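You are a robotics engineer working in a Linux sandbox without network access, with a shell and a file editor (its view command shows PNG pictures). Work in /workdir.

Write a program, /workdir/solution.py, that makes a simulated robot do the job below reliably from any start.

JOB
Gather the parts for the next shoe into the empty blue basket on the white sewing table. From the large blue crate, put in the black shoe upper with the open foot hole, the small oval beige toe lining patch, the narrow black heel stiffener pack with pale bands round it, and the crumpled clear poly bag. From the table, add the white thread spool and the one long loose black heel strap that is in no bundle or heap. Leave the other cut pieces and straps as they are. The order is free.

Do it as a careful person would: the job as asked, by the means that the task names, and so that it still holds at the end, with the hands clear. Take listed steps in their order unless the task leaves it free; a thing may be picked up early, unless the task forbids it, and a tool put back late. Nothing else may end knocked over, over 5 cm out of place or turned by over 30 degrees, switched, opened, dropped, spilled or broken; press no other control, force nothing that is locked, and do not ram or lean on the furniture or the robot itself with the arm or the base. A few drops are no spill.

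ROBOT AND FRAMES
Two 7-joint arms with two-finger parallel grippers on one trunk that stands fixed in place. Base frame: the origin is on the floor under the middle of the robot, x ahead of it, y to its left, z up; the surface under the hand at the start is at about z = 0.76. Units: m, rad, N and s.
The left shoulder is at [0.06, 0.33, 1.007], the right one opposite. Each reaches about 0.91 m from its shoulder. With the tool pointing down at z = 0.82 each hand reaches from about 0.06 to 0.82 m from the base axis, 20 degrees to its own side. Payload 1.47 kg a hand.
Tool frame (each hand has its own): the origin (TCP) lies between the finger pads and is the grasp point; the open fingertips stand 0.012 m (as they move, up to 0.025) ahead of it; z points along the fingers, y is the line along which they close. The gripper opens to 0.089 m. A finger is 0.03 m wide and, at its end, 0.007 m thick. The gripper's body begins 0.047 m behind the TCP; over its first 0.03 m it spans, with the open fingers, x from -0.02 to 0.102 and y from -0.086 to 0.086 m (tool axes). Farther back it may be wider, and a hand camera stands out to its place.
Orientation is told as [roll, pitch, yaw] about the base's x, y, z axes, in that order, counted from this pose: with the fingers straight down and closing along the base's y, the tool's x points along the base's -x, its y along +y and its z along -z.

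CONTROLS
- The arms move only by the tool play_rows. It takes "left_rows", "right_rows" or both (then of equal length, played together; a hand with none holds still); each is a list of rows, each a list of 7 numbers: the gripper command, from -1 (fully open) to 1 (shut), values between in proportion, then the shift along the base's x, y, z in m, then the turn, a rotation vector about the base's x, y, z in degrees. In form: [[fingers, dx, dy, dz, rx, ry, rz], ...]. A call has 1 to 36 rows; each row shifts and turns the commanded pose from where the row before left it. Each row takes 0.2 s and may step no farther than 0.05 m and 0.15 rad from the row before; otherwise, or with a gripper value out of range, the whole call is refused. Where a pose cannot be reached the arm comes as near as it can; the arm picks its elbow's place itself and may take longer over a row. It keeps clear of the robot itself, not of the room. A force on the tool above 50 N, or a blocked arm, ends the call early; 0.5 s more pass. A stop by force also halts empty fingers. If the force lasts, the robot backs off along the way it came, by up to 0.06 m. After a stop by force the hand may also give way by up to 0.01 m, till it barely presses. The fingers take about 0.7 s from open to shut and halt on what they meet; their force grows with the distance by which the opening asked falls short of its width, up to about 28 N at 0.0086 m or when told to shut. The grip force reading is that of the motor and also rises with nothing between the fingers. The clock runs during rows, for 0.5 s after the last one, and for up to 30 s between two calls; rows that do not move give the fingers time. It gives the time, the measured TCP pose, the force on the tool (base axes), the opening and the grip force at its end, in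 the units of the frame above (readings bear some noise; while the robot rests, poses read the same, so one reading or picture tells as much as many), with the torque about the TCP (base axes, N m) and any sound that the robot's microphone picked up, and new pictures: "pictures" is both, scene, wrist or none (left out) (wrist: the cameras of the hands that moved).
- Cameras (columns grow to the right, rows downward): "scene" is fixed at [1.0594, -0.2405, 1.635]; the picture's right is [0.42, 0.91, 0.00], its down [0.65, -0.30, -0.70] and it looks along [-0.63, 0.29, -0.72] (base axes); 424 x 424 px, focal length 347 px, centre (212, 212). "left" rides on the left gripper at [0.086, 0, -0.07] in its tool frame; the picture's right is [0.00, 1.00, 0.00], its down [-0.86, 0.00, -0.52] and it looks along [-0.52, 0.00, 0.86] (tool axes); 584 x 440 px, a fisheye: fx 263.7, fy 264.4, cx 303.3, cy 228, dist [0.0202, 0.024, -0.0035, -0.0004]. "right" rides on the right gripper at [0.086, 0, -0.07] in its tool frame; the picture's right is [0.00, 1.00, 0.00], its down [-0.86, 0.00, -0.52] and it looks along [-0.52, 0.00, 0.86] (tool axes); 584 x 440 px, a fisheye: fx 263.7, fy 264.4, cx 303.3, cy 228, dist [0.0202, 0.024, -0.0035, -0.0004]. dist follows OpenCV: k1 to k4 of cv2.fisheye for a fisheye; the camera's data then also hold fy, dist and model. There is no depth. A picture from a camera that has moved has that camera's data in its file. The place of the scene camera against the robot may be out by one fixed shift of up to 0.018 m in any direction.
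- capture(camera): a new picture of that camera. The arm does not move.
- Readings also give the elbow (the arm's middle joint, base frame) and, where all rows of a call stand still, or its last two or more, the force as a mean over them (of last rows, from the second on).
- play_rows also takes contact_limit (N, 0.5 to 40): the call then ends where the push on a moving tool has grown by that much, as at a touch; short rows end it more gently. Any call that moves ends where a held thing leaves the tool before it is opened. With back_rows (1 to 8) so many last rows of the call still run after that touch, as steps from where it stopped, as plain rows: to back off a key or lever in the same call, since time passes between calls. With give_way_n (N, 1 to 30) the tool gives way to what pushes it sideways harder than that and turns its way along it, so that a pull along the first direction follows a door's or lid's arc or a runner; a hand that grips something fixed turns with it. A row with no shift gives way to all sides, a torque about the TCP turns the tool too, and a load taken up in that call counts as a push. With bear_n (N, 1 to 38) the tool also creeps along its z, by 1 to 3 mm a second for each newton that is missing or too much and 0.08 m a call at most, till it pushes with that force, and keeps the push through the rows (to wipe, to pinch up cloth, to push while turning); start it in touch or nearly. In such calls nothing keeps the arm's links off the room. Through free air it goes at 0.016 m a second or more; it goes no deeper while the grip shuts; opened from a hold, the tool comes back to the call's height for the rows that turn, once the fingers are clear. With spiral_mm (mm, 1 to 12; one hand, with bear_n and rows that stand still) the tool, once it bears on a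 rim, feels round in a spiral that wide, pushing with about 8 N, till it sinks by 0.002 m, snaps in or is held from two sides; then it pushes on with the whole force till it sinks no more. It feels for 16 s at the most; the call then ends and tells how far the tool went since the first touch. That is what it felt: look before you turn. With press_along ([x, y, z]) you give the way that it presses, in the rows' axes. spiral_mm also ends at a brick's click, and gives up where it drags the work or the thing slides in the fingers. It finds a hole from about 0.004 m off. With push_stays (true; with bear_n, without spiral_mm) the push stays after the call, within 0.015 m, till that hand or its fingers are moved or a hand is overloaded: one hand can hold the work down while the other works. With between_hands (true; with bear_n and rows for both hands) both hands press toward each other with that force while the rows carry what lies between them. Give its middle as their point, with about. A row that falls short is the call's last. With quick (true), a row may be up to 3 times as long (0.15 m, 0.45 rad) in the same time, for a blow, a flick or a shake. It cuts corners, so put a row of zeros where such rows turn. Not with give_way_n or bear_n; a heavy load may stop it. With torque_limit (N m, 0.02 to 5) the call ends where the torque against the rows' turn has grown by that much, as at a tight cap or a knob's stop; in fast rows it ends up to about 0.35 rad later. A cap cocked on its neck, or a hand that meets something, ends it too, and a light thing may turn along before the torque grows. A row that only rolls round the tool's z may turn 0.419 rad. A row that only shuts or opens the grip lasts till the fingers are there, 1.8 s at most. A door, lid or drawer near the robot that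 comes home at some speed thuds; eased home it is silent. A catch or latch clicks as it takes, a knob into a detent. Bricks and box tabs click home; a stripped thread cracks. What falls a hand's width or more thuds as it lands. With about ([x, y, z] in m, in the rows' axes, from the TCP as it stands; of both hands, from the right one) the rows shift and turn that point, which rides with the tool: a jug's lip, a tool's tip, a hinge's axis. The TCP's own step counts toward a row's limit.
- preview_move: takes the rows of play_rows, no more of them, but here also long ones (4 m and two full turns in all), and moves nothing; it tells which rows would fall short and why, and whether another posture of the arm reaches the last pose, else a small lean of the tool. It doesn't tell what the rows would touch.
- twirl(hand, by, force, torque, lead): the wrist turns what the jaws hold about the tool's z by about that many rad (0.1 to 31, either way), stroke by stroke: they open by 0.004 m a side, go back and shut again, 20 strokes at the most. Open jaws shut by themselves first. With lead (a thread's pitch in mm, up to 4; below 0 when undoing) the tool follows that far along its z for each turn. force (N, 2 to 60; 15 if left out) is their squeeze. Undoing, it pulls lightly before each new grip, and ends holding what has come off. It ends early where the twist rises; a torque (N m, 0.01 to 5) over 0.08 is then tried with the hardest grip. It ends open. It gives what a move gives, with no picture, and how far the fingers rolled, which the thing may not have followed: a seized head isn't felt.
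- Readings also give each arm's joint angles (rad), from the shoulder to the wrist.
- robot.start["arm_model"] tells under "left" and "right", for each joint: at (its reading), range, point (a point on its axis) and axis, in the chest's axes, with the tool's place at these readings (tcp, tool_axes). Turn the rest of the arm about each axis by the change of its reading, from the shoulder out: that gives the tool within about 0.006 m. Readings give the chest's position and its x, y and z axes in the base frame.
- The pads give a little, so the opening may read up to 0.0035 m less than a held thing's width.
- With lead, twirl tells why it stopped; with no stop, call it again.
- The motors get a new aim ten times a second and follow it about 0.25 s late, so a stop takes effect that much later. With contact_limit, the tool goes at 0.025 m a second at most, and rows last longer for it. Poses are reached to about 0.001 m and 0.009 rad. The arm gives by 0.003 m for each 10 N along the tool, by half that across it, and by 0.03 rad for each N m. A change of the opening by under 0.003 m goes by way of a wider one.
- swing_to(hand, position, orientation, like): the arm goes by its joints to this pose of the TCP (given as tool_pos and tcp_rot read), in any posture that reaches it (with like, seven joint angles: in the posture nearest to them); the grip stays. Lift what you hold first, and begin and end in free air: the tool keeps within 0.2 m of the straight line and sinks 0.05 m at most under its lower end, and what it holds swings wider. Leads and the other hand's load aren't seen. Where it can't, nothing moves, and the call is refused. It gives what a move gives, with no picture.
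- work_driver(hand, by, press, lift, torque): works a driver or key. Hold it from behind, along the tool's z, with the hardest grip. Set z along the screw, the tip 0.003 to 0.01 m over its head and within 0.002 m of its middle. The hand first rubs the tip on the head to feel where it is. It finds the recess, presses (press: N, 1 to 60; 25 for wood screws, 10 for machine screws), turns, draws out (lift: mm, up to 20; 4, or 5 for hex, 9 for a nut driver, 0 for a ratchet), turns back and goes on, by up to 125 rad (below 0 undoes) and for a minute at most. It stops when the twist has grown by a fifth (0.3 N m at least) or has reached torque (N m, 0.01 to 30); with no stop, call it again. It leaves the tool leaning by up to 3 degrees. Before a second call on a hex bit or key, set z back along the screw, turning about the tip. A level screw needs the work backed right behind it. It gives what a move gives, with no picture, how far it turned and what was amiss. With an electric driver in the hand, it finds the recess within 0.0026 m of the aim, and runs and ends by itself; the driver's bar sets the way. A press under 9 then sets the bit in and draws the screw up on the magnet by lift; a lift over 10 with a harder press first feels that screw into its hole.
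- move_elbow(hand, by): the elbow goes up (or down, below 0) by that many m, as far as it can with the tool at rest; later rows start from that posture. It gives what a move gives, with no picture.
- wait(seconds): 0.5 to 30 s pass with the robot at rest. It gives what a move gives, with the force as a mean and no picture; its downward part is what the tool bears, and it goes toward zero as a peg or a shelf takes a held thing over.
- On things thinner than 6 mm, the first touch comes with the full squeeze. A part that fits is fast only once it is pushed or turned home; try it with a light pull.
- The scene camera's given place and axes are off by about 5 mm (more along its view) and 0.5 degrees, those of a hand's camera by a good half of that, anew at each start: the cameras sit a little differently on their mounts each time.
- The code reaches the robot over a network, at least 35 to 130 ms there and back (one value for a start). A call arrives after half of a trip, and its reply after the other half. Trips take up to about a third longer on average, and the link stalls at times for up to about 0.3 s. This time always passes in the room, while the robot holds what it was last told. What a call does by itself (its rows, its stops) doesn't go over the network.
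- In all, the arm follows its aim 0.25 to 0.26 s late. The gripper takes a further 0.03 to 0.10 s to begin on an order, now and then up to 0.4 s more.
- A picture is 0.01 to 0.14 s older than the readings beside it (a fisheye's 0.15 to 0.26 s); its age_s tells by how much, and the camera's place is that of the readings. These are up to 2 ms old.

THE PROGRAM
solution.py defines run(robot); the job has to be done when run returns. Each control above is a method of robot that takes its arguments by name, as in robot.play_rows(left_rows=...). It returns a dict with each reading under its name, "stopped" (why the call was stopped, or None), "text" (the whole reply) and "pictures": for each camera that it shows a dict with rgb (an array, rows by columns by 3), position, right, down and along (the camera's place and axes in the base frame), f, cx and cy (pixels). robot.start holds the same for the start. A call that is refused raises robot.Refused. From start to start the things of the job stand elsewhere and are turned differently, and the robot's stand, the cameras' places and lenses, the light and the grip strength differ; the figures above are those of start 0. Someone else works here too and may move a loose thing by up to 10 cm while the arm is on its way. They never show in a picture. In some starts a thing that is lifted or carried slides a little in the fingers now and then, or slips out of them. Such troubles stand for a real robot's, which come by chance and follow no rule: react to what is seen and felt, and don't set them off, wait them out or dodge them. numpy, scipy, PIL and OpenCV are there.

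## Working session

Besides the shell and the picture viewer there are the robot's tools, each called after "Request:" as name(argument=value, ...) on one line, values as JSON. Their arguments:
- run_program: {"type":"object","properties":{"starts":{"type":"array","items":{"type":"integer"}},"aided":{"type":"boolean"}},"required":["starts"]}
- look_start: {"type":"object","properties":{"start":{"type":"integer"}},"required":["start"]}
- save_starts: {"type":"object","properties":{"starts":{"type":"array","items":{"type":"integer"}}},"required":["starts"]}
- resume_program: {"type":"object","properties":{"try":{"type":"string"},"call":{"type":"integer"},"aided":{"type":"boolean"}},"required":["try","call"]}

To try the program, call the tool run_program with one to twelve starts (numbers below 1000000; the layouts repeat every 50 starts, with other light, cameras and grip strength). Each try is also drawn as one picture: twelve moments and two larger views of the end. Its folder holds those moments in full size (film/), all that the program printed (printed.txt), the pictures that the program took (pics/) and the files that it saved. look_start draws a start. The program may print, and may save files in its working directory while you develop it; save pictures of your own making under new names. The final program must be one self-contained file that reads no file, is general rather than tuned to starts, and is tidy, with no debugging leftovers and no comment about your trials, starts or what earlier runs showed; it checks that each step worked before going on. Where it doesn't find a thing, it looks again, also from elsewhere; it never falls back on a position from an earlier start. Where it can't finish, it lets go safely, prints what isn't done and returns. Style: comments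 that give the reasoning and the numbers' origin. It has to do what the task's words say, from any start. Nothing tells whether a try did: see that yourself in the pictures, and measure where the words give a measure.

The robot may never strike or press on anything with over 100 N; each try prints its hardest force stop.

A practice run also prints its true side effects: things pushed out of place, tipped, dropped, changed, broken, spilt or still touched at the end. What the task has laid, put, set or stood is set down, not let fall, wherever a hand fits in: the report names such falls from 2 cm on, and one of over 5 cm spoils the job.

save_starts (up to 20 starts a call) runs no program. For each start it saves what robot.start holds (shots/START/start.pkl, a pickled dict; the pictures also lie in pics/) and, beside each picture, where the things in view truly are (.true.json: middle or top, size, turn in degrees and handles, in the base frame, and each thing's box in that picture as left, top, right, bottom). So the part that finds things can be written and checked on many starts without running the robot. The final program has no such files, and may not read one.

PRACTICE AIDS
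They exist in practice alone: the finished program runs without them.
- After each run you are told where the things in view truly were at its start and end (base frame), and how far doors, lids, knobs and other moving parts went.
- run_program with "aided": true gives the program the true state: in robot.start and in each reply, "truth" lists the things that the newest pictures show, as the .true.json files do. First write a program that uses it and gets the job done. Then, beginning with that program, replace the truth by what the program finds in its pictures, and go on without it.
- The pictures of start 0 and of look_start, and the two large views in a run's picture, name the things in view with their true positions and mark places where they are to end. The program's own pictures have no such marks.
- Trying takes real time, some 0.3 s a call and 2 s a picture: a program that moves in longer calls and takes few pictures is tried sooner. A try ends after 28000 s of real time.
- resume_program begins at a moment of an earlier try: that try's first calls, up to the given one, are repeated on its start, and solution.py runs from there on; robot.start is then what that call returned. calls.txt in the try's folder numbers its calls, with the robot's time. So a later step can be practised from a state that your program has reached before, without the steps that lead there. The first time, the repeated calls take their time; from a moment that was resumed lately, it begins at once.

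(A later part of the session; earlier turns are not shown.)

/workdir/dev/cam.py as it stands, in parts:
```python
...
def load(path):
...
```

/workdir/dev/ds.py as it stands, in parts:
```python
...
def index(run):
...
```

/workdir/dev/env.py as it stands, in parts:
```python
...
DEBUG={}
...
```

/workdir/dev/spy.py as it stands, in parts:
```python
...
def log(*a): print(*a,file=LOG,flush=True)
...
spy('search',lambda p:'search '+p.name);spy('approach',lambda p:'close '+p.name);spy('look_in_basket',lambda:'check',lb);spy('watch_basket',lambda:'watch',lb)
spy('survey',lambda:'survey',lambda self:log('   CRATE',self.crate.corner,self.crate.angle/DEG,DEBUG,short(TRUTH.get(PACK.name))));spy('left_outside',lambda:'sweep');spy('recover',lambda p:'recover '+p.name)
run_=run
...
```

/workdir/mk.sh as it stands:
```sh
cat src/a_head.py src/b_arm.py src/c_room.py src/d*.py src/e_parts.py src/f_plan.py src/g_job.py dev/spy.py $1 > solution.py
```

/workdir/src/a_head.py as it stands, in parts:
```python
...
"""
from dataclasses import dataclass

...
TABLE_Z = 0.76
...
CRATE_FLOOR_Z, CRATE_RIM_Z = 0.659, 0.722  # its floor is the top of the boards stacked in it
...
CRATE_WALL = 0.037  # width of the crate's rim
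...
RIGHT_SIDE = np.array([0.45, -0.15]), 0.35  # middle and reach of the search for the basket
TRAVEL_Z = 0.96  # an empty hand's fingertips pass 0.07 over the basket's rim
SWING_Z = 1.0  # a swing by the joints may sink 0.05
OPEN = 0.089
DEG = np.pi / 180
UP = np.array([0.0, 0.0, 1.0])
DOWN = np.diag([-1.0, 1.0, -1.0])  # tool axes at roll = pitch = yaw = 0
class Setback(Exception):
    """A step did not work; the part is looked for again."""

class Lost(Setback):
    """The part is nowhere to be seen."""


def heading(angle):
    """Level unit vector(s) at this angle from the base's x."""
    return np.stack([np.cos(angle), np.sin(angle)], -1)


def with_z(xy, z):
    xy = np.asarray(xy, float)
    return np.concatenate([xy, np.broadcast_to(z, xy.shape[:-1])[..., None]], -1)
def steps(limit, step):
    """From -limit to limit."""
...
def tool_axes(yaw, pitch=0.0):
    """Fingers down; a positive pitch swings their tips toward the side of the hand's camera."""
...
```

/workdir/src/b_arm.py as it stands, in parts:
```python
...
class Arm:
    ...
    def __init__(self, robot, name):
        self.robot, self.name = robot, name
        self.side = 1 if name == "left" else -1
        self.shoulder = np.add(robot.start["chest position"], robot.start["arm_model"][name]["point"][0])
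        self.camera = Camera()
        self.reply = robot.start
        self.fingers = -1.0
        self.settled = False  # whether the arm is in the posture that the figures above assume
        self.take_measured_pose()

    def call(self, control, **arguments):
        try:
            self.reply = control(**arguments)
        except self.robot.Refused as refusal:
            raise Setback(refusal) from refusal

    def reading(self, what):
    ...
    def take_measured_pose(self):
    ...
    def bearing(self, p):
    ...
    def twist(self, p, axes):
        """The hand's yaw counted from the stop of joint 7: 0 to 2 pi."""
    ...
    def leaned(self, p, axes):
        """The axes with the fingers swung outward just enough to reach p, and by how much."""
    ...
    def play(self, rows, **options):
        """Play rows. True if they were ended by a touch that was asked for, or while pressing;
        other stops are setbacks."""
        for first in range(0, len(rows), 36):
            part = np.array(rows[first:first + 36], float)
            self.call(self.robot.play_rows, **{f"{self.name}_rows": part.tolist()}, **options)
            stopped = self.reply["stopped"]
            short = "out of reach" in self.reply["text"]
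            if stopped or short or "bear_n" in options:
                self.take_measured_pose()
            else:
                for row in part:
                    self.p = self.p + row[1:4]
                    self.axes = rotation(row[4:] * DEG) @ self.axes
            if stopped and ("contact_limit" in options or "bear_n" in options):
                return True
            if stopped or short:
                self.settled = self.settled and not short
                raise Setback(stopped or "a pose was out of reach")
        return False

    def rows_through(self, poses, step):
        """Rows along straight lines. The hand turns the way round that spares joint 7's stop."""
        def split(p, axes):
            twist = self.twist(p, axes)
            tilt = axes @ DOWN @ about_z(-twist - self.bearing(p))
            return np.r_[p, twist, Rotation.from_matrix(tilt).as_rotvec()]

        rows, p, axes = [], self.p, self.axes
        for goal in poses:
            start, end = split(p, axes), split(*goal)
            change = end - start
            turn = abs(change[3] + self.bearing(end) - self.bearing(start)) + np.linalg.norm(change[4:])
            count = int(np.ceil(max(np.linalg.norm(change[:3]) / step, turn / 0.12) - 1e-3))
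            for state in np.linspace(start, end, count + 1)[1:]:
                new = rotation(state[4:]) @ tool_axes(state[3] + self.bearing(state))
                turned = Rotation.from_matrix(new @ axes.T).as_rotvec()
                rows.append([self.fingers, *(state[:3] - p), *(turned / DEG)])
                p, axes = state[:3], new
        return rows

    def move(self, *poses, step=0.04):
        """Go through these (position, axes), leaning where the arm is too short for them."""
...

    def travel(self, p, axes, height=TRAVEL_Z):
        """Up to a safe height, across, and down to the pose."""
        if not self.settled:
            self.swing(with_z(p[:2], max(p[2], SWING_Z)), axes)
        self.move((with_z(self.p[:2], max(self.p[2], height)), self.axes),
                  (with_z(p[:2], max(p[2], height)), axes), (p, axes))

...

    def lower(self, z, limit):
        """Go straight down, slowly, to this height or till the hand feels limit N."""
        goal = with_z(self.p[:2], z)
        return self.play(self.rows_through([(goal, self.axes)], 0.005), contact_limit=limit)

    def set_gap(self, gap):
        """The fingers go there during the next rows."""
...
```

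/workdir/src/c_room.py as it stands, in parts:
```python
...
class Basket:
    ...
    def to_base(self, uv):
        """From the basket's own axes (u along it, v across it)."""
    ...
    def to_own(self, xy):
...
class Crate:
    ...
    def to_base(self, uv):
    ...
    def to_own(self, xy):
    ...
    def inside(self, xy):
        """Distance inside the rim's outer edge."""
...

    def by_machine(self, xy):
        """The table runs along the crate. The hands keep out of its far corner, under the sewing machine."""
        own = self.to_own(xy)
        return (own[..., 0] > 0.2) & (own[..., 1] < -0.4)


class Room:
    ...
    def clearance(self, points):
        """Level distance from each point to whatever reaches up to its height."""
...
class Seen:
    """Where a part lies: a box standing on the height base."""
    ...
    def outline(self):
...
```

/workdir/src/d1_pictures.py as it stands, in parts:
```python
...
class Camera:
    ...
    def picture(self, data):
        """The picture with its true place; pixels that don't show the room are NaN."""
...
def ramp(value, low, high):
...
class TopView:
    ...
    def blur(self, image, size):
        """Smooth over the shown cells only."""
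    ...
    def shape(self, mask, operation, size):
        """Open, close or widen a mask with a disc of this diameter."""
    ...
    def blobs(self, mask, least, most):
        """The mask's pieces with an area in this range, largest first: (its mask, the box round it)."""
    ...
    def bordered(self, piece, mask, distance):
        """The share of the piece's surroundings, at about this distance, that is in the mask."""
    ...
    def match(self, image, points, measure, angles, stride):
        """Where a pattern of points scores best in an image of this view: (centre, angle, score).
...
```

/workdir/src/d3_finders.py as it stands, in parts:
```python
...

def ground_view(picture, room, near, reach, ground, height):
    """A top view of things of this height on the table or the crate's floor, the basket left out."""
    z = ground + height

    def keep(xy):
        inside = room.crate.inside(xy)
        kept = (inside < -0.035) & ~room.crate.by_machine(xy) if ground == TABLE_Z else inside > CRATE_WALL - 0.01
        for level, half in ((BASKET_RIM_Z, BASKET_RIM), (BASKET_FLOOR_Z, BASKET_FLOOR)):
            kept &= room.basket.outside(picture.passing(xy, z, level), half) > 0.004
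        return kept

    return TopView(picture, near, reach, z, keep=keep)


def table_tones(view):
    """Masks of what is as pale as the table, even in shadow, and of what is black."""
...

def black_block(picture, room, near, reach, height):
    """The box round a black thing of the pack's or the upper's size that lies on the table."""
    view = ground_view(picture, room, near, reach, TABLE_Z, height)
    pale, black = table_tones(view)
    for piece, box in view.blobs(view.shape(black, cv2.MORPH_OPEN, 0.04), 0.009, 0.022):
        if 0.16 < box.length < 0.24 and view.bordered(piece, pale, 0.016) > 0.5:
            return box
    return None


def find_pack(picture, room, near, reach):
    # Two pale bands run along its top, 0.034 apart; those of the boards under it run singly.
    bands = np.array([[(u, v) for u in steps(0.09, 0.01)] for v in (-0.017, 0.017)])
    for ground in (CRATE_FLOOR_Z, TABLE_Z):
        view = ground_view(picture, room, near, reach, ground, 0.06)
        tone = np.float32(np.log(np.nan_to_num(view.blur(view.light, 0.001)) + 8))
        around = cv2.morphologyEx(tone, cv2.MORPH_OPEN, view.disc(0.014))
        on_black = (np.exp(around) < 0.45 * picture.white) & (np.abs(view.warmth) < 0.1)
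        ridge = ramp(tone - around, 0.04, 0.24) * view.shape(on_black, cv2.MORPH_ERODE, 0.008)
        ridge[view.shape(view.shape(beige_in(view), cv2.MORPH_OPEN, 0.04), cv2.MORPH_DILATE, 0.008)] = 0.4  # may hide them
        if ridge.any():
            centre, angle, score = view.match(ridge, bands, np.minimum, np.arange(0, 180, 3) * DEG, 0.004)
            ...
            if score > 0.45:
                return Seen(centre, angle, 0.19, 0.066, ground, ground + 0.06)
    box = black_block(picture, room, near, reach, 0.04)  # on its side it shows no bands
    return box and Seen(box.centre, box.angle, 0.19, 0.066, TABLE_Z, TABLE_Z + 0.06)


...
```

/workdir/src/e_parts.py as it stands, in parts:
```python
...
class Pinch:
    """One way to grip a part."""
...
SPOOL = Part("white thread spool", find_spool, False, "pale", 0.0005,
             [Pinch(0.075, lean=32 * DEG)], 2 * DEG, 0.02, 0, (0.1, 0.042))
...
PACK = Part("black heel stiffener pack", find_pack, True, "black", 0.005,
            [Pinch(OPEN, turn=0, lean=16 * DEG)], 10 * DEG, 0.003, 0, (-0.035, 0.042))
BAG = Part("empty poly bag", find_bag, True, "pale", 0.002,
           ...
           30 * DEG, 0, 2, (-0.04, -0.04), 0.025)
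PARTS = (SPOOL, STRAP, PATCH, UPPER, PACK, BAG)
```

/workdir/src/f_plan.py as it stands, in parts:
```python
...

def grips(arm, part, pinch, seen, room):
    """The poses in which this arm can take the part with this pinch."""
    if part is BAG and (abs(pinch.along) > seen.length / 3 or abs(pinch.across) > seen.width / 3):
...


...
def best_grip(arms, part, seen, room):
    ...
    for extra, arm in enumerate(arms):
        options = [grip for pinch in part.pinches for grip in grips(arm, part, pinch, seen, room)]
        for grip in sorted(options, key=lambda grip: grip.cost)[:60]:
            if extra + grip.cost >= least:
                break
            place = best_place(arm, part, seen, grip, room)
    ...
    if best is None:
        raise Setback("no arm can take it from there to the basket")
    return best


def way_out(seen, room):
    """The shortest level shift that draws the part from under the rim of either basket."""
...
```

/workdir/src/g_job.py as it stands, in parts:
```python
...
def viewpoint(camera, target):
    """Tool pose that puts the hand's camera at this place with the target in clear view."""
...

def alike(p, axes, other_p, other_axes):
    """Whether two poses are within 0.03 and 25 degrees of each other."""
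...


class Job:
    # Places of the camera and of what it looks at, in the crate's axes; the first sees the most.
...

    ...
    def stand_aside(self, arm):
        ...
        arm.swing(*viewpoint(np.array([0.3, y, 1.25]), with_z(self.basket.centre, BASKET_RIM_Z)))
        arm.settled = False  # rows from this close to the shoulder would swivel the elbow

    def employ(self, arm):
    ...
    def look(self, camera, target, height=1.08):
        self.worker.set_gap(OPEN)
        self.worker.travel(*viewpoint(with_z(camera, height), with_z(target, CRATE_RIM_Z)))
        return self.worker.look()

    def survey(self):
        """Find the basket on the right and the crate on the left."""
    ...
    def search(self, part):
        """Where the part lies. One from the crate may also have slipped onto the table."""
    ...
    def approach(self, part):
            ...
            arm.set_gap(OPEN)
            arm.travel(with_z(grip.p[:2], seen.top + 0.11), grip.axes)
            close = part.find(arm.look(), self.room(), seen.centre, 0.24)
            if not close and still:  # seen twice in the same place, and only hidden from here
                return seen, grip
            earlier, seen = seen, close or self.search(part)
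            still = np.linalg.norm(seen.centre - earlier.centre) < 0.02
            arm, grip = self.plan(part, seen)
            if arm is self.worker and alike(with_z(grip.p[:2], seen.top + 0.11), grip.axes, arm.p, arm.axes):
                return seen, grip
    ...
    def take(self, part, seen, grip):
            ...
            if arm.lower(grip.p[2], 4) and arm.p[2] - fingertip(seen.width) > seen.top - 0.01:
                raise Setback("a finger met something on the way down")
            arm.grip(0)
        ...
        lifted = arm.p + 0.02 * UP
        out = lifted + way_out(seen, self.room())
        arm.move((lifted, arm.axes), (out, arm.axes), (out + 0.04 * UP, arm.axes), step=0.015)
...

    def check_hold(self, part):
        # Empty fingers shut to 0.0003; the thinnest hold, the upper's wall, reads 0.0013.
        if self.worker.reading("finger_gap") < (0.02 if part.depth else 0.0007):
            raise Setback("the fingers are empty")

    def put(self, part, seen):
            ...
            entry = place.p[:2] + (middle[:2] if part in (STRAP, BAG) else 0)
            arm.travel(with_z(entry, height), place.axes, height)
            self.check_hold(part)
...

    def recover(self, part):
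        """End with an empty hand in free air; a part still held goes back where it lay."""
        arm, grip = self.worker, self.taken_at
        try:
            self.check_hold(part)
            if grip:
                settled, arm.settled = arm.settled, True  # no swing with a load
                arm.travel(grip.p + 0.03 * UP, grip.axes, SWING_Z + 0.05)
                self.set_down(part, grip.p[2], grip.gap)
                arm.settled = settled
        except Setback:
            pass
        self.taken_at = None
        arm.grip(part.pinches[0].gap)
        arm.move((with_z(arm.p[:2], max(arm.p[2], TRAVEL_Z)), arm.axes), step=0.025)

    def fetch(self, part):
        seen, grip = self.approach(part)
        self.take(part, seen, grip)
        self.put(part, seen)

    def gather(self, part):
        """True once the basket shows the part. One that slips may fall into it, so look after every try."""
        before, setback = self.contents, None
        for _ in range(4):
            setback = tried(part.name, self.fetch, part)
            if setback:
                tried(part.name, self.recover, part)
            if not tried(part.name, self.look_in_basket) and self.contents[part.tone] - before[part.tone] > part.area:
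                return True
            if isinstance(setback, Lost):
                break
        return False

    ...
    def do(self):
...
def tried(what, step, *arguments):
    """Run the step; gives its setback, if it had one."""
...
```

```bash
cd /workdir && cp -r src /tmp/src_before && python3 - <<'EOF'
import re
def sub(f,a,b):
    s=open(f).read(); assert s.count(a)==1,(f,a,s.count(a)); open(f,'w').write(s.replace(a,b))
f='src/a_head.py'
sub(f,'''TRAVEL_Z = 0.96  # an empty hand's fingertips pass 0.07 over the basket's rim
SWING_Z = 1.0  # a swing by the joints may sink 0.05
''','''SAFE_Z = 1.0  # the fingertips pass 0.06 over the basket's rim even where a swing sinks by 0.05
''')
sub(f,'''class Lost(Setback):
    """The part is nowhere to be seen."""
''','''class Lost(Setback):
    """The part is nowhere to be seen."""


class Cramped(Setback):
    """There is no room for the fingers beside the part."""


class OutOfReach(Setback):
    """The arm cannot get there this way."""
''')
f='src/b_arm.py'
sub(f,'''        self.settled = False  # whether the arm is in the posture that the figures above assume
''','')
sub(f,'raise Setback(refusal) from refusal','raise OutOfReach(refusal) from refusal')
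sub(f,'''            if stopped or short:
                self.settled = self.settled and not short
                raise Setback(stopped or "a pose was out of reach")
''','''            if short:
                raise OutOfReach("a pose was out of reach")
            if stopped:
                raise Setback(stopped)
''')
sub(f,'''            change = end - start
            turn = abs(change[3] + self.bearing(end) - self.bearing(start)) + np.linalg.norm(change[4:])
''','''            change, way = end - start, np.linspace(start, end, 21)
            # The yaw changes fastest where the way passes nearest to the shoulder.
            turn = 20 * np.abs(np.diff(way[:, 3] + self.bearing(way))).max() + np.linalg.norm(change[4:])
''')
s=open(f).read()
a=s.index('    def travel(');b=s.index('    def lower(')
s=s[:a]+'''    def reach(self, p, axes):
        """Take the empty hand there. Rows let the elbow drift round till a joint is at its
        stop, while a swing puts it back, so the swing is the first choice."""
        try:
            self.swing(with_z(p[:2], max(p[2], SAFE_Z)), axes)
        except OutOfReach:
            self.glide(with_z(p[:2], max(p[2], SAFE_Z)), axes)
        self.move((p, axes))

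    def carry(self, p, axes):
        """Take a load there: in straight lines if the arm can, since they shake it least."""
        try:
            self.glide(p, axes)
        except OutOfReach:
            self.swing(p + 0.05 * UP, axes)
            self.move((p, axes))

    def glide(self, p, axes):
        """Up to that height, and across."""
        self.move((with_z(self.p[:2], max(self.p[2], p[2])), self.axes), (p, axes))

    def swing(self, p, axes):
        """Go by the joints, by way of a pose near the trunk: a wide arc meets the sewing machine."""
        if self.p[2] < SAFE_Z - 0.005:
            self.move((with_z(self.p[:2], SAFE_Z), self.axes))
        if abs(self.bearing(p) - self.bearing(self.p)) > 30 * DEG:
            far = max(p, self.p, key=lambda q: np.linalg.norm((q - self.shoulder)[:2]))
            near = with_z(self.shoulder[:2] + 0.35 * heading(self.bearing(far)), SAFE_Z + 0.08)
            if np.linalg.norm((far - self.shoulder)[:2]) > 0.45:
                self.swing_once(near, tool_axes(self.bearing(near) + np.pi))
        self.swing_once(p, axes)

    def swing_once(self, p, axes):
        """It ends in the elbow-up posture, in which the arm lies in one upright plane."""
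        axes = self.leaned(p, axes)[0]
        like = [-self.side * self.bearing(p), 0.3, 0.0, 1.7, 0.0, 1.2, self.twist(p, axes) - np.pi]
        self.call(self.robot.swing_to, hand=self.name, position=p.tolist(), like=[float(q) for q in like],
                  orientation=Rotation.from_matrix(axes @ DOWN).as_euler("xyz").tolist())
        self.take_measured_pose()
        if self.reply["stopped"]:
            raise Setback(self.reply["stopped"])
        self.p, self.axes = p, axes

    def is_over(self, pose):
        """Whether the hand stands above this pose, to within 0.03 and 25 degrees."""
        return (np.linalg.norm((self.p - pose.p)[:2]) < 0.03
                and np.trace(self.axes @ pose.axes.T) > 1 + 2 * np.cos(25 * DEG))

'''+s[b:]
open(f,'w').write(s)
EOF
grep -n "play_rows\|def look\|set_gap" src/*.py | head -20; grep -h "swin" runs/019_start6*/log.txt | head -5 | cut -c1-220
```

```text
src/b_arm.py:98:            self.call(self.robot.play_rows, **{f"{self.name}_rows": part.tolist()}, **options)
src/b_arm.py:193:    def set_gap(self, gap):
src/b_arm.py:198:        self.set_gap(gap)
src/b_arm.py:201:    def look(self):
src/g_job.py:44:    def look(self, camera, target, height=1.08):
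src/g_job.py:45:        self.worker.set_gap(OPEN)
src/g_job.py:64:    def look_in_basket(self):
src/g_job.py:112:            arm.set_gap(OPEN)
src/g_job.py:126:        arm.set_gap(grip.gap)
1 5.4 swin r 0  [ 0.3189 -0.5535  1.2231] [  0. -25.  80.] F [-0.2, -0.5, 0.2] gap 0.0889 0.0 q [-1.8 -0.1  0.7  1.4  0.4  2.2  0.8] 
2 8.8 swin l 0  [0.2292 0.0232 1.0796] [  0.  -0. 119.] F [-0.4, 0.3, 0.2] gap 0.0891 0.1 q [ 1.1 -0.4 -0.   2.1 -0.   1.4  0. ] 
3 10.4 swin l 0  [ 0.3517 -0.201   1.033 ] [  0.  21. 119.] F [0.1, -0.7, 0.0] gap 0.0891 0.0 q [ 1.1  0.2  0.   1.8 -0.   0.8 -0. ] 
25 56.8 swin l 0  [0.355  0.1426 1.0803] [ -0.   0. 148.] F [-0.5, 0.4, 0.7] gap 0.089 0.0 q [ 0.6 -0.4 -0.   2.1 -0.   1.4  0. ] 
26 59.3 swin l 0  [0.3119 0.3399 1.248 ] [ -0. -38. -84.] F [0.3, -0.6, -0.3] gap 0.089 0.1 q [-0.2 -0.5 -0.3  1.8  0.5  2.   1.5] 
```

```bash
cd /workdir && python3 - <<'EOF'
def sub(f,a,b):
    s=open(f).read(); assert s.count(a)==1,(f,a,s.count(a)); open(f,'w').write(s.replace(a,b))
f='src/c_room.py'
sub(f,'''    def by_machine(self, xy):
        """The table runs along the crate. The hands keep out of its far corner, under the sewing machine."""
        own = self.to_own(xy)
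        return (own[..., 0] > 0.2) & (own[..., 1] < -0.4)
''','''    def on_table(self, xy):
        """The table runs along the crate. Its far corner, under the sewing machine, is left out."""
        u, v = np.moveaxis(self.to_own(xy), -1, 0)
        return (u > -0.25) & (v < -0.035) & ((u < 0.2) | (v > -0.4))
''')
f='src/d3_finders.py'
sub(f,'''        inside = room.crate.inside(xy)
        kept = (inside < -0.035) & ~room.crate.by_machine(xy) if ground == TABLE_Z else inside > CRATE_WALL - 0.01
''','''        kept = room.crate.on_table(xy) if ground == TABLE_Z else room.crate.inside(xy) > wall
''')
sub(f,'def ground_view(picture, room, near, reach, ground, height):','def ground_view(picture, room, near, reach, ground, height, wall=CRATE_WALL - 0.01):')
s=open(f).read()
a=s.index('def black_block(');b=s.index('def find_pack(')
s=s[:a]+s[b:]
open(f,'w').write(s)
sub(f,'''    box = black_block(picture, room, near, reach, 0.04)  # on its side it shows no bands
    return box and Seen(box.centre, box.angle, 0.19, 0.066, TABLE_Z, TABLE_Z + 0.06)
''','''    return find_tipped_pack(picture, room, near, reach)


def find_tipped_pack(picture, room, near, reach):
    """On its side the pack shows no bands, but a plain black face of 0.19 x 0.06."""
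    view = ground_view(picture, room, near, reach, TABLE_Z, 0.04)
    pale, black = table_tones(view)
    for piece, box in view.blobs(view.shape(black, cv2.MORPH_OPEN, 0.04), 0.009, 0.022):
        if 0.16 < box.length < 0.24 and view.bordered(piece, pale, 0.016) > 0.5:
            return Seen(box.centre, box.angle, 0.19, 0.06, TABLE_Z, TABLE_Z + 0.066)

    def stands_out(core, inner, outer):  # the boards in the crate are as dark, but mottled
        face = core.mean(-1, keepdims=True)
        core, inner, outer = (ramp(np.abs(ring - face), 0.03, 0.12) for ring in (core, inner, outer))
        return (outer - inner - core) * (face < np.log(0.3 * picture.white + 8))

    rings = np.array([[(u, s * (0.03 + grow)) for s in (-1, 1) for u in steps(0.08, 0.01)]
                      + [(s * (0.095 + grow), v) for s in (-1, 1) for v in steps(0.018, 0.006)]
                      for grow in (-0.018, -0.005, 0.004)])
    view = ground_view(picture, room, near, reach, CRATE_FLOOR_Z, 0.066, -0.03)  # it may lie on the rim
    centre, angle, score = view.match(view.blur(np.log(view.light + 8), 0.002), rings, stands_out,
                                      np.arange(0, 180, 4) * DEG, 0.006)
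    DEBUG["tipped"] = score
    return Seen(centre, angle, 0.19, 0.06, CRATE_FLOOR_Z, CRATE_FLOOR_Z + 0.066) if score > 0.5 else None
''')
f='src/e_parts.py'
sub(f,'10 * DEG, 0.003, 0, (-0.035, 0.042))','10 * DEG, 0.01, 0, (-0.035, 0.042))')
f='src/f_plan.py'
sub(f,'def grips(arm, part, pinch, seen, room):\n    """The poses in which this arm can take the part with this pinch."""',
 'def grips(arm, part, pinch, seen, room):\n    """The poses in which this arm can take the part with this pinch."""')
sub(f,'''        options = [grip for pinch in part.pinches for grip in grips(arm, part, pinch, seen, room)]
''','''        options = [grip for pinch in part.pinches for grip in grips(arm, part, pinch, seen, room)]
        for grip in options:
            grip.cost += 0 if arm.is_over(grip) else 2  # no change of mind for a small gain
''')
sub(f,'''        raise Setback("no arm can take it from there to the basket")''','''        raise Cramped("no arm can take it from there to the basket")''')
s=open(f).read()
a=s.index('def way_out(')
s=s[:a]+'''def shortest_shift(points, clearance, enough):
    """The shortest level shift that gives all these points enough clearance; zero if there is none."""
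    for distance in np.arange(0, 0.13, 0.01):
        shifts = distance * heading(np.arange(0, 360, 15) * DEG)
        clear = clearance(points + shifts[:, None]).min(-1)
        if clear.max() > enough:
            return with_z(shifts[np.argmax(clear)], 0.0)
    return np.zeros(3)
'''
open(f,'w').write(s)
f='src/g_job.py'
s=open(f).read()
a=s.index('def alike(');b=s.index('class Job')
s=s[:a]+s[b:]
open(f,'w').write(s)
sub(f,'''        arm.settled = False  # rows from this close to the shoulder would swivel the elbow
''','')
sub(f,'self.worker.travel(*viewpoint(','self.worker.reach(*viewpoint(')
sub(f,'arm.travel(with_z(grip.p[:2], seen.top + 0.11), grip.axes)','arm.reach(with_z(grip.p[:2], seen.top + 0.11), grip.axes)')
sub(f,'''            if not close and still:  # seen twice in the same place, and only hidden from here
                return seen, grip
''','''            if not close and still and not self.done.get(part.name):
                return seen, grip  # seen twice in the same place, and only hidden from here
''')
sub(f,'if arm is self.worker and alike(with_z(grip.p[:2], seen.top + 0.11), grip.axes, arm.p, arm.axes):','if close and arm is self.worker and arm.is_over(grip):')
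sub(f,'raise Setback("a finger met something on the way down")','raise Cramped("a finger met something on the way down")')
sub(f,'out = lifted + way_out(seen, self.room())','out = lifted + shortest_shift(seen.outline(), self.room().from_rims, 0.006)  # from under a rim')
sub(f,'arm.travel(with_z(entry, height), place.axes, height)','arm.carry(with_z(entry, height), place.axes)')
s=open(f).read()
a=s.index('    def recover(');b=s.index('    def fetch(')
s=s[:a]+'''    def recover(self, part):
        """End with an empty hand in free air. A part still held goes back where it lay, or
        failing that onto whatever is under it."""
        arm, grip = self.worker, self.taken_at
        if grip and self.holds(part):
            if not arm.is_over(grip):
                tried(part.name, arm.carry, with_z(grip.p[:2], SAFE_Z + 0.05), grip.axes)
            tried(part.name, arm.lower, CRATE_FLOOR_Z, 4)
        self.taken_at = None
        arm.grip(part.pinches[0].gap, rows=4)
        arm.move((with_z(arm.p[:2], max(arm.p[2], SAFE_Z)), arm.axes), step=0.025)

    def drag_clear(self):
        """Drag the pack by its top to where the hand has room on both its sides."""
        seen, room = self.search(PACK), self.room()
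        sides = seen.to_base([(u, s * seen.width / 2) for u in (-0.02, 0.02) for s in (-1, 1)])
        # In the crate only the fingers pass the rim; beside the basket their knuckles do.
        shift = shortest_shift(sides, lambda xy: room.clearance(with_z(xy, seen.top - 0.02)),
                               0.06 if seen.base == TABLE_Z else 0.04)
        top = replace(seen, base=seen.top)
        options = [(pose, arm) for arm in (self.worker, self.watcher)
                   for pinch in PACK_TOP.pinches for pose in grips(arm, PACK_TOP, pinch, top, room)]
        if not (shift.any() and options):
            return
        pose, arm = min(options, key=lambda option: option[0].cost)
        self.employ(arm)
        arm.set_gap(pose.gap)
        arm.reach(pose.p + 0.06 * UP, pose.axes)  # on a rim it lies 0.04 higher than it seems
        if arm.lower(pose.p[2] - 0.015, 3):
            arm.grip(pose.gap, rows=4, bear_n=PACK_TOP.press)
            arm.play(arm.rows_through([(arm.p + shift, arm.axes)], 0.003), bear_n=PACK_TOP.press)

'''+s[b:]
open(f,'w').write(s)
sub(f,'''    def check_hold(self, part):
        # Empty fingers shut to 0.0003; the thinnest hold, the upper's wall, reads 0.0013.
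        if self.worker.reading("finger_gap") < (0.02 if part.depth else 0.0007):
            raise Setback("the fingers are empty")
''','''    def holds(self, part):
        # Empty fingers shut to 0.0003; the thinnest hold, the upper's wall, reads 0.0013.
        return self.worker.reading("finger_gap") > (0.02 if part.depth else 0.0007)

    def check_hold(self, part):
        if not self.holds(part):
            raise Setback("the fingers are empty")
''')
sub(f,'''            if setback:
                tried(part.name, self.recover, part)
''','''            if setback:
                tried(part.name, self.recover, part)
            if part is PACK and isinstance(setback, Cramped):
                tried(part.name, self.drag_clear)
''')
sub('src/e_parts.py','''PARTS = (SPOOL''','''# Where it has no room for a grip, both fingertips stand on it, in line with it, and drag it.
PACK_TOP = replace(PACK, pinches=[Pinch(0.06, 0, v, 90 * DEG, 16 * DEG) for v in steps(0.02, 0.01)], depth=0, press=10)
PARTS = (SPOOL''')
sub('src/a_head.py','from dataclasses import dataclass','from dataclasses import dataclass, replace')
EOF
sed -i "s/spy('recover',lambda p:'recover '+p.name)/spy('recover',lambda p:'recover '+p.name);spy('drag_clear',lambda:'drag')/" dev/spy.py
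sh mk.sh && timeout 500 python3 dev/smoke.py runs/018_start55 2>&1 | tail -15; python3 dev/fp.py pack 'runs/018_*' | cut -c1-300
```

```text
long loose heel strap: its place in the basket is out of reach
long loose heel strap: its place in the basket is out of reach
long loose heel strap: its place in the basket is out of reach
long loose heel strap: its place in the basket is out of reach
toe lining patch: its place in the basket is out of reach
shoe upper: its place in the basket is out of reach
shoe upper: its place in the basket is out of reach
shoe upper: its place in the basket is out of reach
shoe upper: its place in the basket is out of reach
Not seen in the basket: long loose heel strap, shoe upper, black heel stiffener pack, empty poly bag
wall 42
pack gone [0.101 0.104 0.116 0.121 0.121 0.122 0.126 0.128 0.136 0.142 0.151 0.151 0.178 0.179 0.351 0.357]
pack there [0.553 0.557 0.559 0.563 0.568 0.571 0.577 0.584 0.601 0.61  0.613 0.62  0.908 0.917 0.919 0.93  0.933 0.935 0.945 0.947]
pack missed []
```

```bash
cd /workdir && python3 - <<'EOF'
import pickle
s=pickle.load(open('shots/0/start.pkl','rb'))
print({h:s['arm_model'][h]['point'][0] for h in('left','right')}, s['chest position'])
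EOF
cat > dev/resume.py <<'EOF'


# ======== temporary: begins in the middle of an earlier try
ONLY=['pack']
def do(self):
    self.survey()
    for part in PARTS:
        if any(k in part.name for k in ONLY): self.done[part.name]=self.gather(part)
Job.do=do
run__=run
def run(robot):
    st=robot.start
    st.setdefault('arm_model',{'left':{'point':[[0.06,0.33,0]]},'right':{'point':[[0.06,-0.33,0]]}})
    st['pictures']={h:robot.capture(camera=h)['pictures'][h] for h in('left','right')}
    run__(robot)
EOF
sh mk.sh dev/resume.py; sed -n '150,160p' runs/019_start58/log.txt | cut -c1-120; sed -n '104,108p' runs/019_start58/calls.txt | cut -c1-120; grep -n "DROP black" -A8 runs/019_start66/log.txt | cut -c1-100;  grep -n "DROP black" -A8 runs/019_start56/log.txt | cut -c1-100; grep -n "^10[0-9] " runs/019_start67/log.txt | cut -c1-100
```

```text
{'left': [0.06, 0.33, 0.0], 'right': [0.06, -0.33, 0.0]} [0.0, 0.0001, 1.007]
   DROP black heel stiffener pack 0.41 [0.6522 0.341  0.949 ]
102 239.2 play l 1  [0.6517 0.3418 0.947 ] [  -0.    0. -178.] F [0.7, 0.1, 0.0] gap 0.0884 0.1 q [ 0.7  0.6 -1.   1.5  
103 240.4 play l 3  [0.6516 0.3417 0.9471] [  -0.    0. -178.] F [0.3, 0.3, 0.2] gap 0.0884 0.0 q [ 0.7  0.6 -1.   1.5  
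104 241.8 play l 1  [0.6517 0.3418 0.9464] [  -0.    0. -178.] F [-0.3, -0.3, 0.4] gap 0.0002 16.1 q [ 0.7  0.6 -1.   1.
== recover recover black heel stiffener pack
105 243.1 play l 1  [0.6517 0.3419 0.9464] [  -0.    0. -178.] F [-0.1, 0.0, 0.3] gap 0.0884 0.0 q [ 0.7  0.6 -1.   1.5 
106 243.9 play l 1  [0.6521 0.3411 0.9578] [  -0.    0. -178.] F [-0.8, -0.5, 0.7] gap 0.0884 0.0 q [ 0.7  0.6 -1.   1.5
== look_in_basket check
107 246.7 play l 11  [0.3333 0.1124 1.0311] [ -0.  22. 141.] F [-0.6, -0.6, -0.4] gap 0.0884 0.2 q [ 1.2 -0.8 -0.4  2.6 
108 247.5 play l 1 {'pictures': 'wrist'} [0.3334 0.1127 1.0315] [ -0.  22. 141.] F [0.5, 0.0, -0.1] gap 0.0884 0.1 q [ 1
   BASKET [0.3644 0.0843] 169.0 {'basket': 0.58} true {'centre': [0.364, 0.086, 0.813], 'yaw': -12.0, 'tilt': 0} {'black
104 241.8 s play_rows
105 243.1 s play_rows
106 243.9 s play_rows
107 246.7 s play_rows
108 247.5 s play_rows
150:   DROP black heel stiffener pack 0.73 [0.4554 0.0637 0.9521]
151-102 233.6 play l 1  [0.4549 0.0629 0.9529] [  0.  -0. 124.] F [0.5, 0.1, -0.1] gap 0.0874 0.1 q 
152-103 234.8 play l 3  [0.4548 0.0629 0.9526] [  0.  -0. 124.] F [0.0, -0.4, -0.1] gap 0.0874 0.2 q
153-104 236.1 play l 1  [0.4548 0.0629 0.9527] [  0.  -0. 124.] F [-0.2, 0.6, 0.2] gap 0.0002 21.2 q
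154-== recover recover black heel stiffener pack
155-105 237.5 play l 1  [0.4548 0.0629 0.9527] [  0.  -0. 124.] F [-0.3, -0.9, 0.6] gap 0.0885 0.0 q
156-106 238.2 play l 1  [0.4549 0.0632 0.96  ] [  0.  -0. 124.] F [0.3, -0.7, 0.1] gap 0.0885 0.1 q 
157-== look_in_basket check
158-107 240.0 play l 6  [ 0.3095 -0.0773  1.0345] [ -0.  21. 122.] F [-0.4, -0.2, -0.4] gap 0.0885 0
126:   DROP black heel stiffener pack 0.62 [0.5246 0.1478 0.949 ]
127-86 207.3 play l 1  [0.525  0.1502 0.9482] [  0.  -0. 138.] F [-0.7, -0.3, 0.3] gap 0.0878 0.0 q 
128-87 208.6 play l 3  [0.525  0.1502 0.948 ] [  0.  -0. 138.] F [-0.4, 0.4, -0.7] gap 0.0878 0.0 q 
129-88 210.0 play l 1  [0.525  0.1502 0.948 ] [  0.  -0. 138.] F [0.1, 0.0, 0.3] gap 0.0001 21.5 q [
130-== recover recover black heel stiffener pack
131-89 211.5 play l 1  [0.525  0.1502 0.948 ] [  0.  -0. 138.] F [0.8, 0.4, 0.9] gap 0.0888 0.1 q [-
132-90 212.3 play l 1  [0.5244 0.1505 0.9598] [  0.  -0. 138.] F [0.1, -0.7, 0.1] gap 0.0888 0.0 q [
133-== look_in_basket check
134-91 214.4 play l 7  [0.3348 0.0027 1.0325] [ -1.  21. 130.] F [1.0, 0.2, 0.2] gap 0.0888 0.1 q [ 
153:100 240.3 swin l 0  [0.4097 0.3451 1.0801] [  -0.   -0. -178.] F [-0.3, 0.3, -0.2] gap 0.0887 0.
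154:101 242.1 swin l 0  [0.6493 0.355  0.9994] [   0.   10. -180.] F [-0.6, 0.7, 0.6] gap 0.0887 0.0
155:102 242.9 play l 1  [0.6496 0.3552 0.9955] [   0.   10. -180.] F [-0.7, 0.3, 0.9] gap 0.0887 0.1
156:103 243.7 play l 1 {'pictures': 'wrist'} [0.6496 0.3552 0.9955] [   0.   10. -180.] F [-0.2, -0.
158:104 248.7 play l 9  [0.631  0.016  0.9946] [   0.   10. -180.] F [0.5, 0.1, 0.3] gap 0.0887 0.1 
159:105 250.2 play l 1 {'pictures': 'wrist'} [0.6306 0.0155 0.9945] [   0.   10. -180.] F [-0.5, -0.
162:106 252.8 play l 1  [0.6306 0.0155 0.9945] [   0.   10. -180.] F [-0.5, 0.1, -0.2] gap 0.0887 0.
164:107 256.0 play l 12  [ 0.3423 -0.2085  1.0333] [ -0.  22. 117.] F [0.2, 0.3, 0.3] gap 0.0887 0.2
165:108 256.8 play l 1 {'pictures': 'wrist'} [ 0.343  -0.2088  1.0331] [  0.  22. 118.] F [-0.6, -0.
169:109 261.3 play l 17  [0.6511 0.3554 0.9958] [  0.  10. 180.] F [-0.3, -0.4, -0.2] gap 0.0887 0.0
```

Request:
resume_program(try="019_start58", call=108, aided=true)

```text
start 58: the program ran to its end; ended at 341 s after 57 calls; force stops 0; side effects: none; picture: runs/020_start58/film.png
truly, at the start (base frame, m): shoe upper middle [0.536, 0.554, 0.674]; blue basket middle [0.363, 0.086, 0.813], turned -12.0 degrees; toe lining patch middle [0.648, 0.344, 0.719]; black heel stiffener pack middle [0.679, 0.347, 0.689], turned -90.0 degrees; empty poly bag middle [0.78, 0.43, 0.676]; white thread spool middle [0.693, 0.126, 0.786], turned -2.0 degrees; long loose heel strap middle [0.616, 0.096, 0.761]; eye guard middle [0.673, -0.262, 0.988], turned to 0.0 degrees (shut 0.0, open 80.0); needle bar middle [0.722, -0.262, 1.016], slid to 0.0 (shut 0.0, open 0.032); thread tension knob middle [0.651, -0.328, 1.062], turned to 0.0 degrees (shut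 -60.0, open 60.0); pre-tension knob middle [0.654, -0.327, 1.115], turned to 0.0 degrees (shut -60.0, open 60.0); pink-lined heel strap middle [0.732, 0.031, 0.778]; presser bar middle [0.738, -0.254, 0.994], slid to -0.0 (shut 0.0, open 0.013); pink-lined heel strap middle [0.732, 0.049, 0.773]; banded heel strap middle [0.72, -0.043, 0.773]; pink-lined heel strap middle [0.735, 0.047, 0.776]
truly, at the end (base frame, m): shoe upper middle [0.373, 0.042, 0.776]; blue basket middle [0.363, 0.086, 0.813], turned -12.0 degrees; toe lining patch middle [0.352, 0.032, 0.771]; black heel stiffener pack middle [0.336, 0.123, 0.795], turned -101.0 degrees; empty poly bag middle [0.769, 0.447, 0.677]; white thread spool middle [0.47, 0.108, 0.79], turned 155.0 degrees; pre-tension knob middle [0.654, -0.327, 1.115], turned to 0.0 degrees (shut -60.0, open 60.0); presser lifter middle [0.633, -0.358, 1.034], turned to -0.0 degrees (shut 0.0, open 60.0); thread tension knob middle [0.651, -0.328, 1.062], turned to 0.0 degrees (shut -60.0, open 60.0); strap snippet middle [0.646, -0.028, 0.761]; eye guard middle [0.673, -0.262, 0.988], turned to 0.0 degrees (shut 0.0, open 80.0)
truly, parts that move: eye guard turns from 0 (shut) to 80 (open) degrees: 0 at the start, 0 to 0 on the way, 0 at the end; needle bar slides from 0 (shut) to 32 (open) mm: 0 at the start, 0 to 0 on the way, 0 at the end; thread tension knob turns from -60 (shut) to 60 (open) degrees: 0 at the start, 0 to 0 on the way, 0 at the end; pre-tension knob turns from -60 (shut) to 60 (open) degrees: 0 at the start, 0 to 0 on the way, 0 at the end; presser bar slides from 0 (shut) to 13 (open) mm: -0 at the start, -0 to -0 on the way, -0 at the end; presser lifter turns from 0 (shut) to 60 (open) degrees: -0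 at the start, -0 to -0 on the way, -0 at the end
black heel stiffener pack: a finger met something on the way down
Not seen in the basket: white thread spool, long loose heel strap, toe lining patch, shoe upper, empty poly bag
wall 161
```

```bash
cd /workdir && cat > dev/lg.sh <<'EOF'
# compact log
sed -e 's/np.float64//g; s/array//g; s/  */ /g; s/stopped in row \([0-9]*\) (.* hand): the force on the tool changed.*/touch \1/; s/contact_limit/lim/; s/black heel stiffener //' $1/log.txt | cut -c1-${2:-190}
EOF
sh dev/lg.sh runs/020_start58 | sed -n '12,90p'
```

```text
== approach close pack
== search search pack
8 253.7 swin l 0 [0.6495 0.4592 1.0007] [ -0. 10. 180.] F [0.6, -0.2, -0.1] gap 0.0884 0.0 q [-0.1 0.3 -0.2 1.6 0.1 1.1 -0.3] 
9 254.5 play l 1 [0.6489 0.4593 0.9955] [ -0. 10. 180.] F [-0.1, -0.1, 0.0] gap 0.0884 0.0 q [-0.1 0.3 -0.2 1.6 0.1 1. -0.3] 
10 255.2 play l 1 {'pictures': 'wrist'} [0.6488 0.4593 0.9951] [ -0. 10. 180.] F [-0.7, -0.2, -0.2] gap 0.0884 0.1 q [-0.1 0.3 -0.2 1.6 0.1 1. -0.3] 
 FIND pack (([0.6452, 0.3447]), 0, 0.19, 0.066, 0.659, False) {'pack': [0.937]} true {'centre': [0.641, 0.345, 0.689], 'yaw': -92.0, 'tilt': 0}
11 257.4 swin l 0 [0.6449 0.3446 1.0005] [ 0. 0. 180.] F [0.7, 0.0, -0.5] gap 0.0884 0.1 q [-0. 0.4 0. 1.5 0. 1.3 -0. ] 
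12 258.9 play l 5 [0.6455 0.3436 0.83 ] [ -0. -0. 180.] F [0.1, -0.2, 0.2] gap 0.0884 0.1 q [-0. 0.5 0. 1.7 -0. 0.9 -0. ] 
13 259.7 play l 1 {'pictures': 'wrist'} [0.6454 0.3436 0.8296] [ -0. -0. 180.] F [0.4, 0.8, 0.0] gap 0.0884 0.0 q [-0. 0.5 0. 1.7 -0. 0.9 -0. ] 
 FIND pack (([0.6416, 0.3448]), 178, 0.19, 0.066, 0.659, False) {'pack': [0.973]} true {'centre': [0.641, 0.345, 0.689], 'yaw': -92.0, 'tilt': 0}
14 262.0 play l 5 [0.6402 0.3452 0.7508] [ -0. 0. 178.] F [-0.3, -0.5, 0.1] gap 0.0884 0.0 q [-0. 0.7 0. 1.8 -0. 0.7 -0. ] 
15 262.8 play l 1 [0.6404 0.3506 0.7502] [ -0. -0. 178.] F [-0.4, -0.5, 0.0] gap 0.0884 0.0 q [-0. 0.7 0. 1.8 -0. 0.7 -0.1] 
16 264.4 play l 6 {'lim': 3} [0.6427 0.3519 0.7327] [ -0. 0. 178.] F [-1.1, 1.7, 1.2] gap 0.0884 0.1 q [-0. 0.7 0. 1.8 -0. 0.7 -0.1] touch 5
17 271.4 play l 32 {'bear_n': 3} [0.642 0.3697 0.7304] [ 0. 0. 178.] F [0.4, -1.8, 3.9] gap 0.0892 1.5 q [-0.1 0.7 0. 1.7 0. 0.7 -0.1] 
18 272.4 play l 5 {'lim': 4} [0.6413 0.3717 0.7306] [ 0. 0. 178.] F [-0.2, 1.7, 1.9] gap 0.0892 0.4 q [-0.1 0.7 0. 1.7 0. 0.7 -0.1] touch 2
== recover recover pack
19 273.8 play l 4 [0.641 0.371 0.7308] [ 0. 0. 178.] F [1.4, 1.2, 1.7] gap 0.0885 0.6 q [-0.1 0.7 0. 1.8 0. 0.7 -0.1] 
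20 276.6 play l 11 [0.6417 0.3703 1.0024] [ 0. 0. 178.] F [-0.4, -0.3, -1.0] gap 0.0885 0.0 q [-0.1 0.4 0. 1.4 0. 1.3 -0.1] 
== drag_clear drag
== search search pack
21 277.6 swin l 0 [0.6494 0.4588 1.0003] [ 0. 10. -180.] F [-0.7, 0.0, -0.2] gap 0.0885 0.1 q [-0.1 0.3 -0.1 1.6 0.1 1.1 -0.3] 
22 278.4 play l 1 [0.6495 0.4591 0.9954] [ -0. 10. -180.] F [-0.7, -0.9, -0.4] gap 0.0885 0.0 q [-0.1 0.3 -0.1 1.6 0.1 1. -0.3] 
23 279.2 play l 1 {'pictures': 'wrist'} [0.6496 0.4591 0.9958] [ -0. 10. -180.] F [-0.7, 0.0, -0.5] gap 0.0885 0.0 q [-0.1 0.3 -0.1 1.6 0.1 1. -0.3] 
 FIND pack (([0.6428, 0.346 ]), -1, 0.19, 0.066, 0.659, False) {'pack': [0.932]} true {'centre': [0.641, 0.345, 0.689], 'yaw': -92.0, 'tilt': 0}
24 282.9 swin l 0 [0.6425 0.3458 1.0004] [ 0. 0. -92.] F [-0.6, 0.6, 1.0] gap 0.0885 0.1 q [-0. 0.4 -0. 1.5 -0. 1.3 1.5] 
25 284.6 play l 5 [0.6414 0.3449 0.7991] [ -0. -0. -92.] F [-1.1, -0.8, -0.8] gap 0.0603 0.0 q [-0. 0.6 -0. 1.7 0. 0.8 1.5] 
26 288.1 play l 15 {'lim': 3} [0.6422 0.3458 0.7399] [ 0. 0. -92.] F [-1.7, -0.4, 2.0] gap 0.0596 0.1 q [-0. 0.7 -0. 1.8 0. 0.7 1.5] touch 14
27 289.4 play l 4 {'bear_n': 10} [0.6432 0.3459 0.7392] [ 0. 0. -92.] F [-2.9, -1.1, 9.1] gap 0.0613 3.1 q [-0. 0.7 -0. 1.7 0. 0.7 1.5] 
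28 290.9 play l 10 {'bear_n': 10} [0.6443 0.3521 0.7399] [ 0. 0. -91.] F [-0.9, 0.9, 0.6] gap 0.0596 0.8 q [-0. 0.7 -0. 1.7 0. 0.7 1.5] stopped in row 5 (left hand): the held thing left the 
== look_in_basket check
29 293.0 play l 7 [0.6436 0.3534 1.001 ] [ 0. 0. -92.] F [-1.0, -0.3, -0.7] gap 0.089 0.0 q [ 0. 0.4 -0.1 1.4 0. 1.3 1.5] 
30 295.4 swin l 0 [0.409 0.3433 1.0805] [ 0. 0. -178.] F [-0.1, -0.2, 0.6] gap 0.089 0.1 q [-0. -0.4 -0. 2.1 -0. 1.4 0. ] 
31 297.0 swin l 0 [0.3299 0.1114 1.0335] [ -0. 22. 141.] F [-0.7, 0.1, -0.4] gap 0.089 0.1 q [ 0.7 -0.8 -0. 2.6 -0. 0.9 0. ] 
32 297.8 play l 1 {'pictures': 'wrist'} [0.3299 0.1117 1.0331] [ -0. 22. 141.] F [-0.4, 0.4, -0.7] gap 0.089 0.2 q [ 0.7 -0.8 -0. 2.6 -0. 0.9 0. ] 
 BASKET [0.3643 0.0841] 169.2 {'basket': 0.55} true {'centre': [0.363, 0.086, 0.813], 'yaw': -12.0, 'tilt': 0} {'black': 0.0121, 'beige': 0.003, 'pale': 0.0017}
== approach close pack
== search search pack
33 300.0 swin l 0 [0.4015 0.4058 1.0799] [ 0. 0. -168.] F [-0.9, 0.1, 0.7] gap 0.089 0.0 q [-0.2 -0.4 -0. 2.1 -0. 1.4 -0. ] 
34 301.7 swin l 0 [0.6493 0.459 1. ] [ -0. 10. 180.] F [0.3, 0.4, -0.3] gap 0.089 0.1 q [-0.1 0.3 -0.1 1.6 0.1 1.1 -0.3] 
35 302.5 play l 1 [0.6486 0.4598 0.9956] [ -0. 10. 180.] F [0.4, -1.0, 0.1] gap 0.089 0.1 q [-0.1 0.3 -0.1 1.6 0.1 1. -0.3] 
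36 303.3 play l 1 {'pictures': 'wrist'} [0.6486 0.46 0.9951] [ -0. 10. 180.] F [-0.4, 0.0, 0.7] gap 0.089 0.1 q [-0.1 0.3 -0.1 1.6 0.1 1. -0.3] 
 FIND pack (([0.6429, 0.3461]), 179, 0.19, 0.066, 0.659, False) {'pack': [0.919]} true {'centre': [0.641, 0.345, 0.689], 'yaw': -92.0, 'tilt': 0}
37 305.4 swin l 0 [0.6431 0.3463 0.9999] [ 0. 0. 179.] F [0.4, -0.1, -0.1] gap 0.089 0.1 q [-0. 0.4 -0. 1.5 0. 1.3 -0.1] 
38 307.7 play l 5 [0.6437 0.3456 0.8302] [ 0. 0. 179.] F [0.2, -0.1, 0.6] gap 0.089 0.0 q [-0. 0.5 -0. 1.7 0. 0.9 -0.1] 
39 309.3 play l 1 {'pictures': 'wrist'} [0.6428 0.3462 0.8289] [ 0. 0. 179.] F [0.6, 0.2, 0.7] gap 0.089 0.1 q [-0. 0.5 -0. 1.7 0. 0.9 -0.1] 
 FIND pack (([0.6413, 0.345 ]), 178, 0.19, 0.066, 0.659, False) {'pack': [0.999]} true {'centre': [0.641, 0.345, 0.689], 'yaw': -92.0, 'tilt': 0}
40 311.7 play l 5 [0.641 0.3445 0.7487] [ 0. 0. 179.] F [0.4, -0.4, 0.1] gap 0.089 0.1 q [-0. 0.7 -0. 1.8 0. 0.7 -0.1] 
41 312.4 play l 1 [0.6401 0.3499 0.7488] [ 0. 0. 179.] F [0.2, -0.3, 0.3] gap 0.089 0.0 q [-0. 0.7 -0. 1.8 0. 0.7 -0.1] 
42 314.1 play l 6 {'lim': 3} [0.6414 0.3526 0.7315] [ 0. 0. 179.] F [0.2, 0.4, 0.2] gap 0.0885 0.0 q [-0. 0.7 -0. 1.8 0. 0.7 -0.1] touch 6
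43 321.1 play l 32 {'bear_n': 3} [0.6415 0.3699 0.7196] [ 0. -0. 179.] F [-0.7, -1.9, 0.3] gap 0.089 0.5 q [-0.1 0.7 -0. 1.7 0. 0.7 -0.1] 
44 322.2 play l 3 {'lim': 4} [0.6412 0.3711 0.716 ] [ 0. -0. 179.] F [-0.2, 0.8, 0.2] gap 0.089 0.1 q [-0.1 0.7 -0. 1.7 0. 0.7 -0.1] touch 3
45 323.9 play l 1 [0.6415 0.3706 0.7175] [ 0. 0. 178.] F [1.4, -1.2, 0.4] gap 0.0653 19.9 q [-0.1 0.7 -0. 1.7 0. 0.7 -0.1] 
46 325.6 play l 5 [0.6402 0.3697 0.7771] [ 0. 0. 179.] F [-0.7, -0.2, -3.6] gap 0.0653 19.8 q [-0.1 0.6 -0. 1.8 0. 0.8 -0.1] 
47 329.4 play l 15 [0.3357 0.1216 0.9467] [ -0. 0. 169.] F [0.4, 0.7, -3.0] gap 0.0653 19.3 q [ 0.3 -0.4 0.3 2.5 0.1 1.1 0.3] 
== watch_basket watch
48 330.1 play r 1 {'pictures': 'wrist'} [ 0.3134 -0.3407 1.2356] [ 0. -32. 83.] F [0.0, 1.0, -0.3] gap 0.0887 0.0 q [-1.9 -0.8 0.6 1.7 0.8 2.6 0.7] 
 BASKET [0.3643 0.0841] 169.2 {'watch': 0.44} true {'centre': [0.363, 0.086, 0.813], 'yaw': -12.0, 'tilt': 0} {'black': 0.0121, 'beige': 0.003, 'pale': 0.0017}
49 332.0 play l 4 [0.3361 0.1233 0.8588] [ 0. 0. 169.] F [-0.4, -0.1, -3.1] gap 0.0653 19.7 q [ 0.3 -0.3 0.3 2.6 0.1 0.8 0.4] 
50 334.4 play l 10 {'lim': 4} [0.3356 0.1227 0.8239] [ 0. 0. 169.] F [0.0, -0.7, -2.1] gap 0.0653 19.6 q [ 0.3 -0.2 0.4 2.7 0.1 0.6 0.4] touch 9
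51 336.0 play l 4 [0.335 0.1234 0.824 ] [ 0. 0. 169.] F [1.3, 0.7, -0.9] gap 0.0801 0.0 q [ 0.3 -0.2 0.4 2.7 0.1 0.6 0.4] 
52 337.7 play l 6 [0.3353 0.1236 0.8985] [ 0. 0. 169.] F [0.8, 0.7, -0.1] gap 0.0801 0.1 q [ 0.3 -0.4 0.3 2.6 0.1 0.9 0.3] 
== look_in_basket check
53 338.9 play l 3 [0.3343 0.1256 1.0005] [ 0. 0. 169.] F [-0.3, 0.6, 0.3] gap 0.089 0.1 q [ 0.3 -0.5 0.3 2.4 0.1 1.2 0.3] 
54 340.1 swin l 0 [0.3301 0.1113 1.0329] [ -0. 22. 141.] F [-0.5, -0.2, 1.1] gap 0.089 0.1 q [ 0.7 -0.8 -0. 2.6 -0. 0.9 0. ] 
55 340.9 play l 1 {'pictures': 'wrist'} [0.3302 0.1115 1.0327] [ -0. 22. 141.] F [-0.3, 0.0, 1.0] gap 0.089 0.1 q [ 0.7 -0.8 -0. 2.6 -0. 0.9 0. ] 
 BASKET [0.3634 0.0849] 169.1 {'basket': 0.57} true {'centre': [0.363, 0.086, 0.813], 'yaw': -12.0, 'tilt': 0} {'black': 0.0265, 'beige': 0.0028, 'pale': 0.0014}
```

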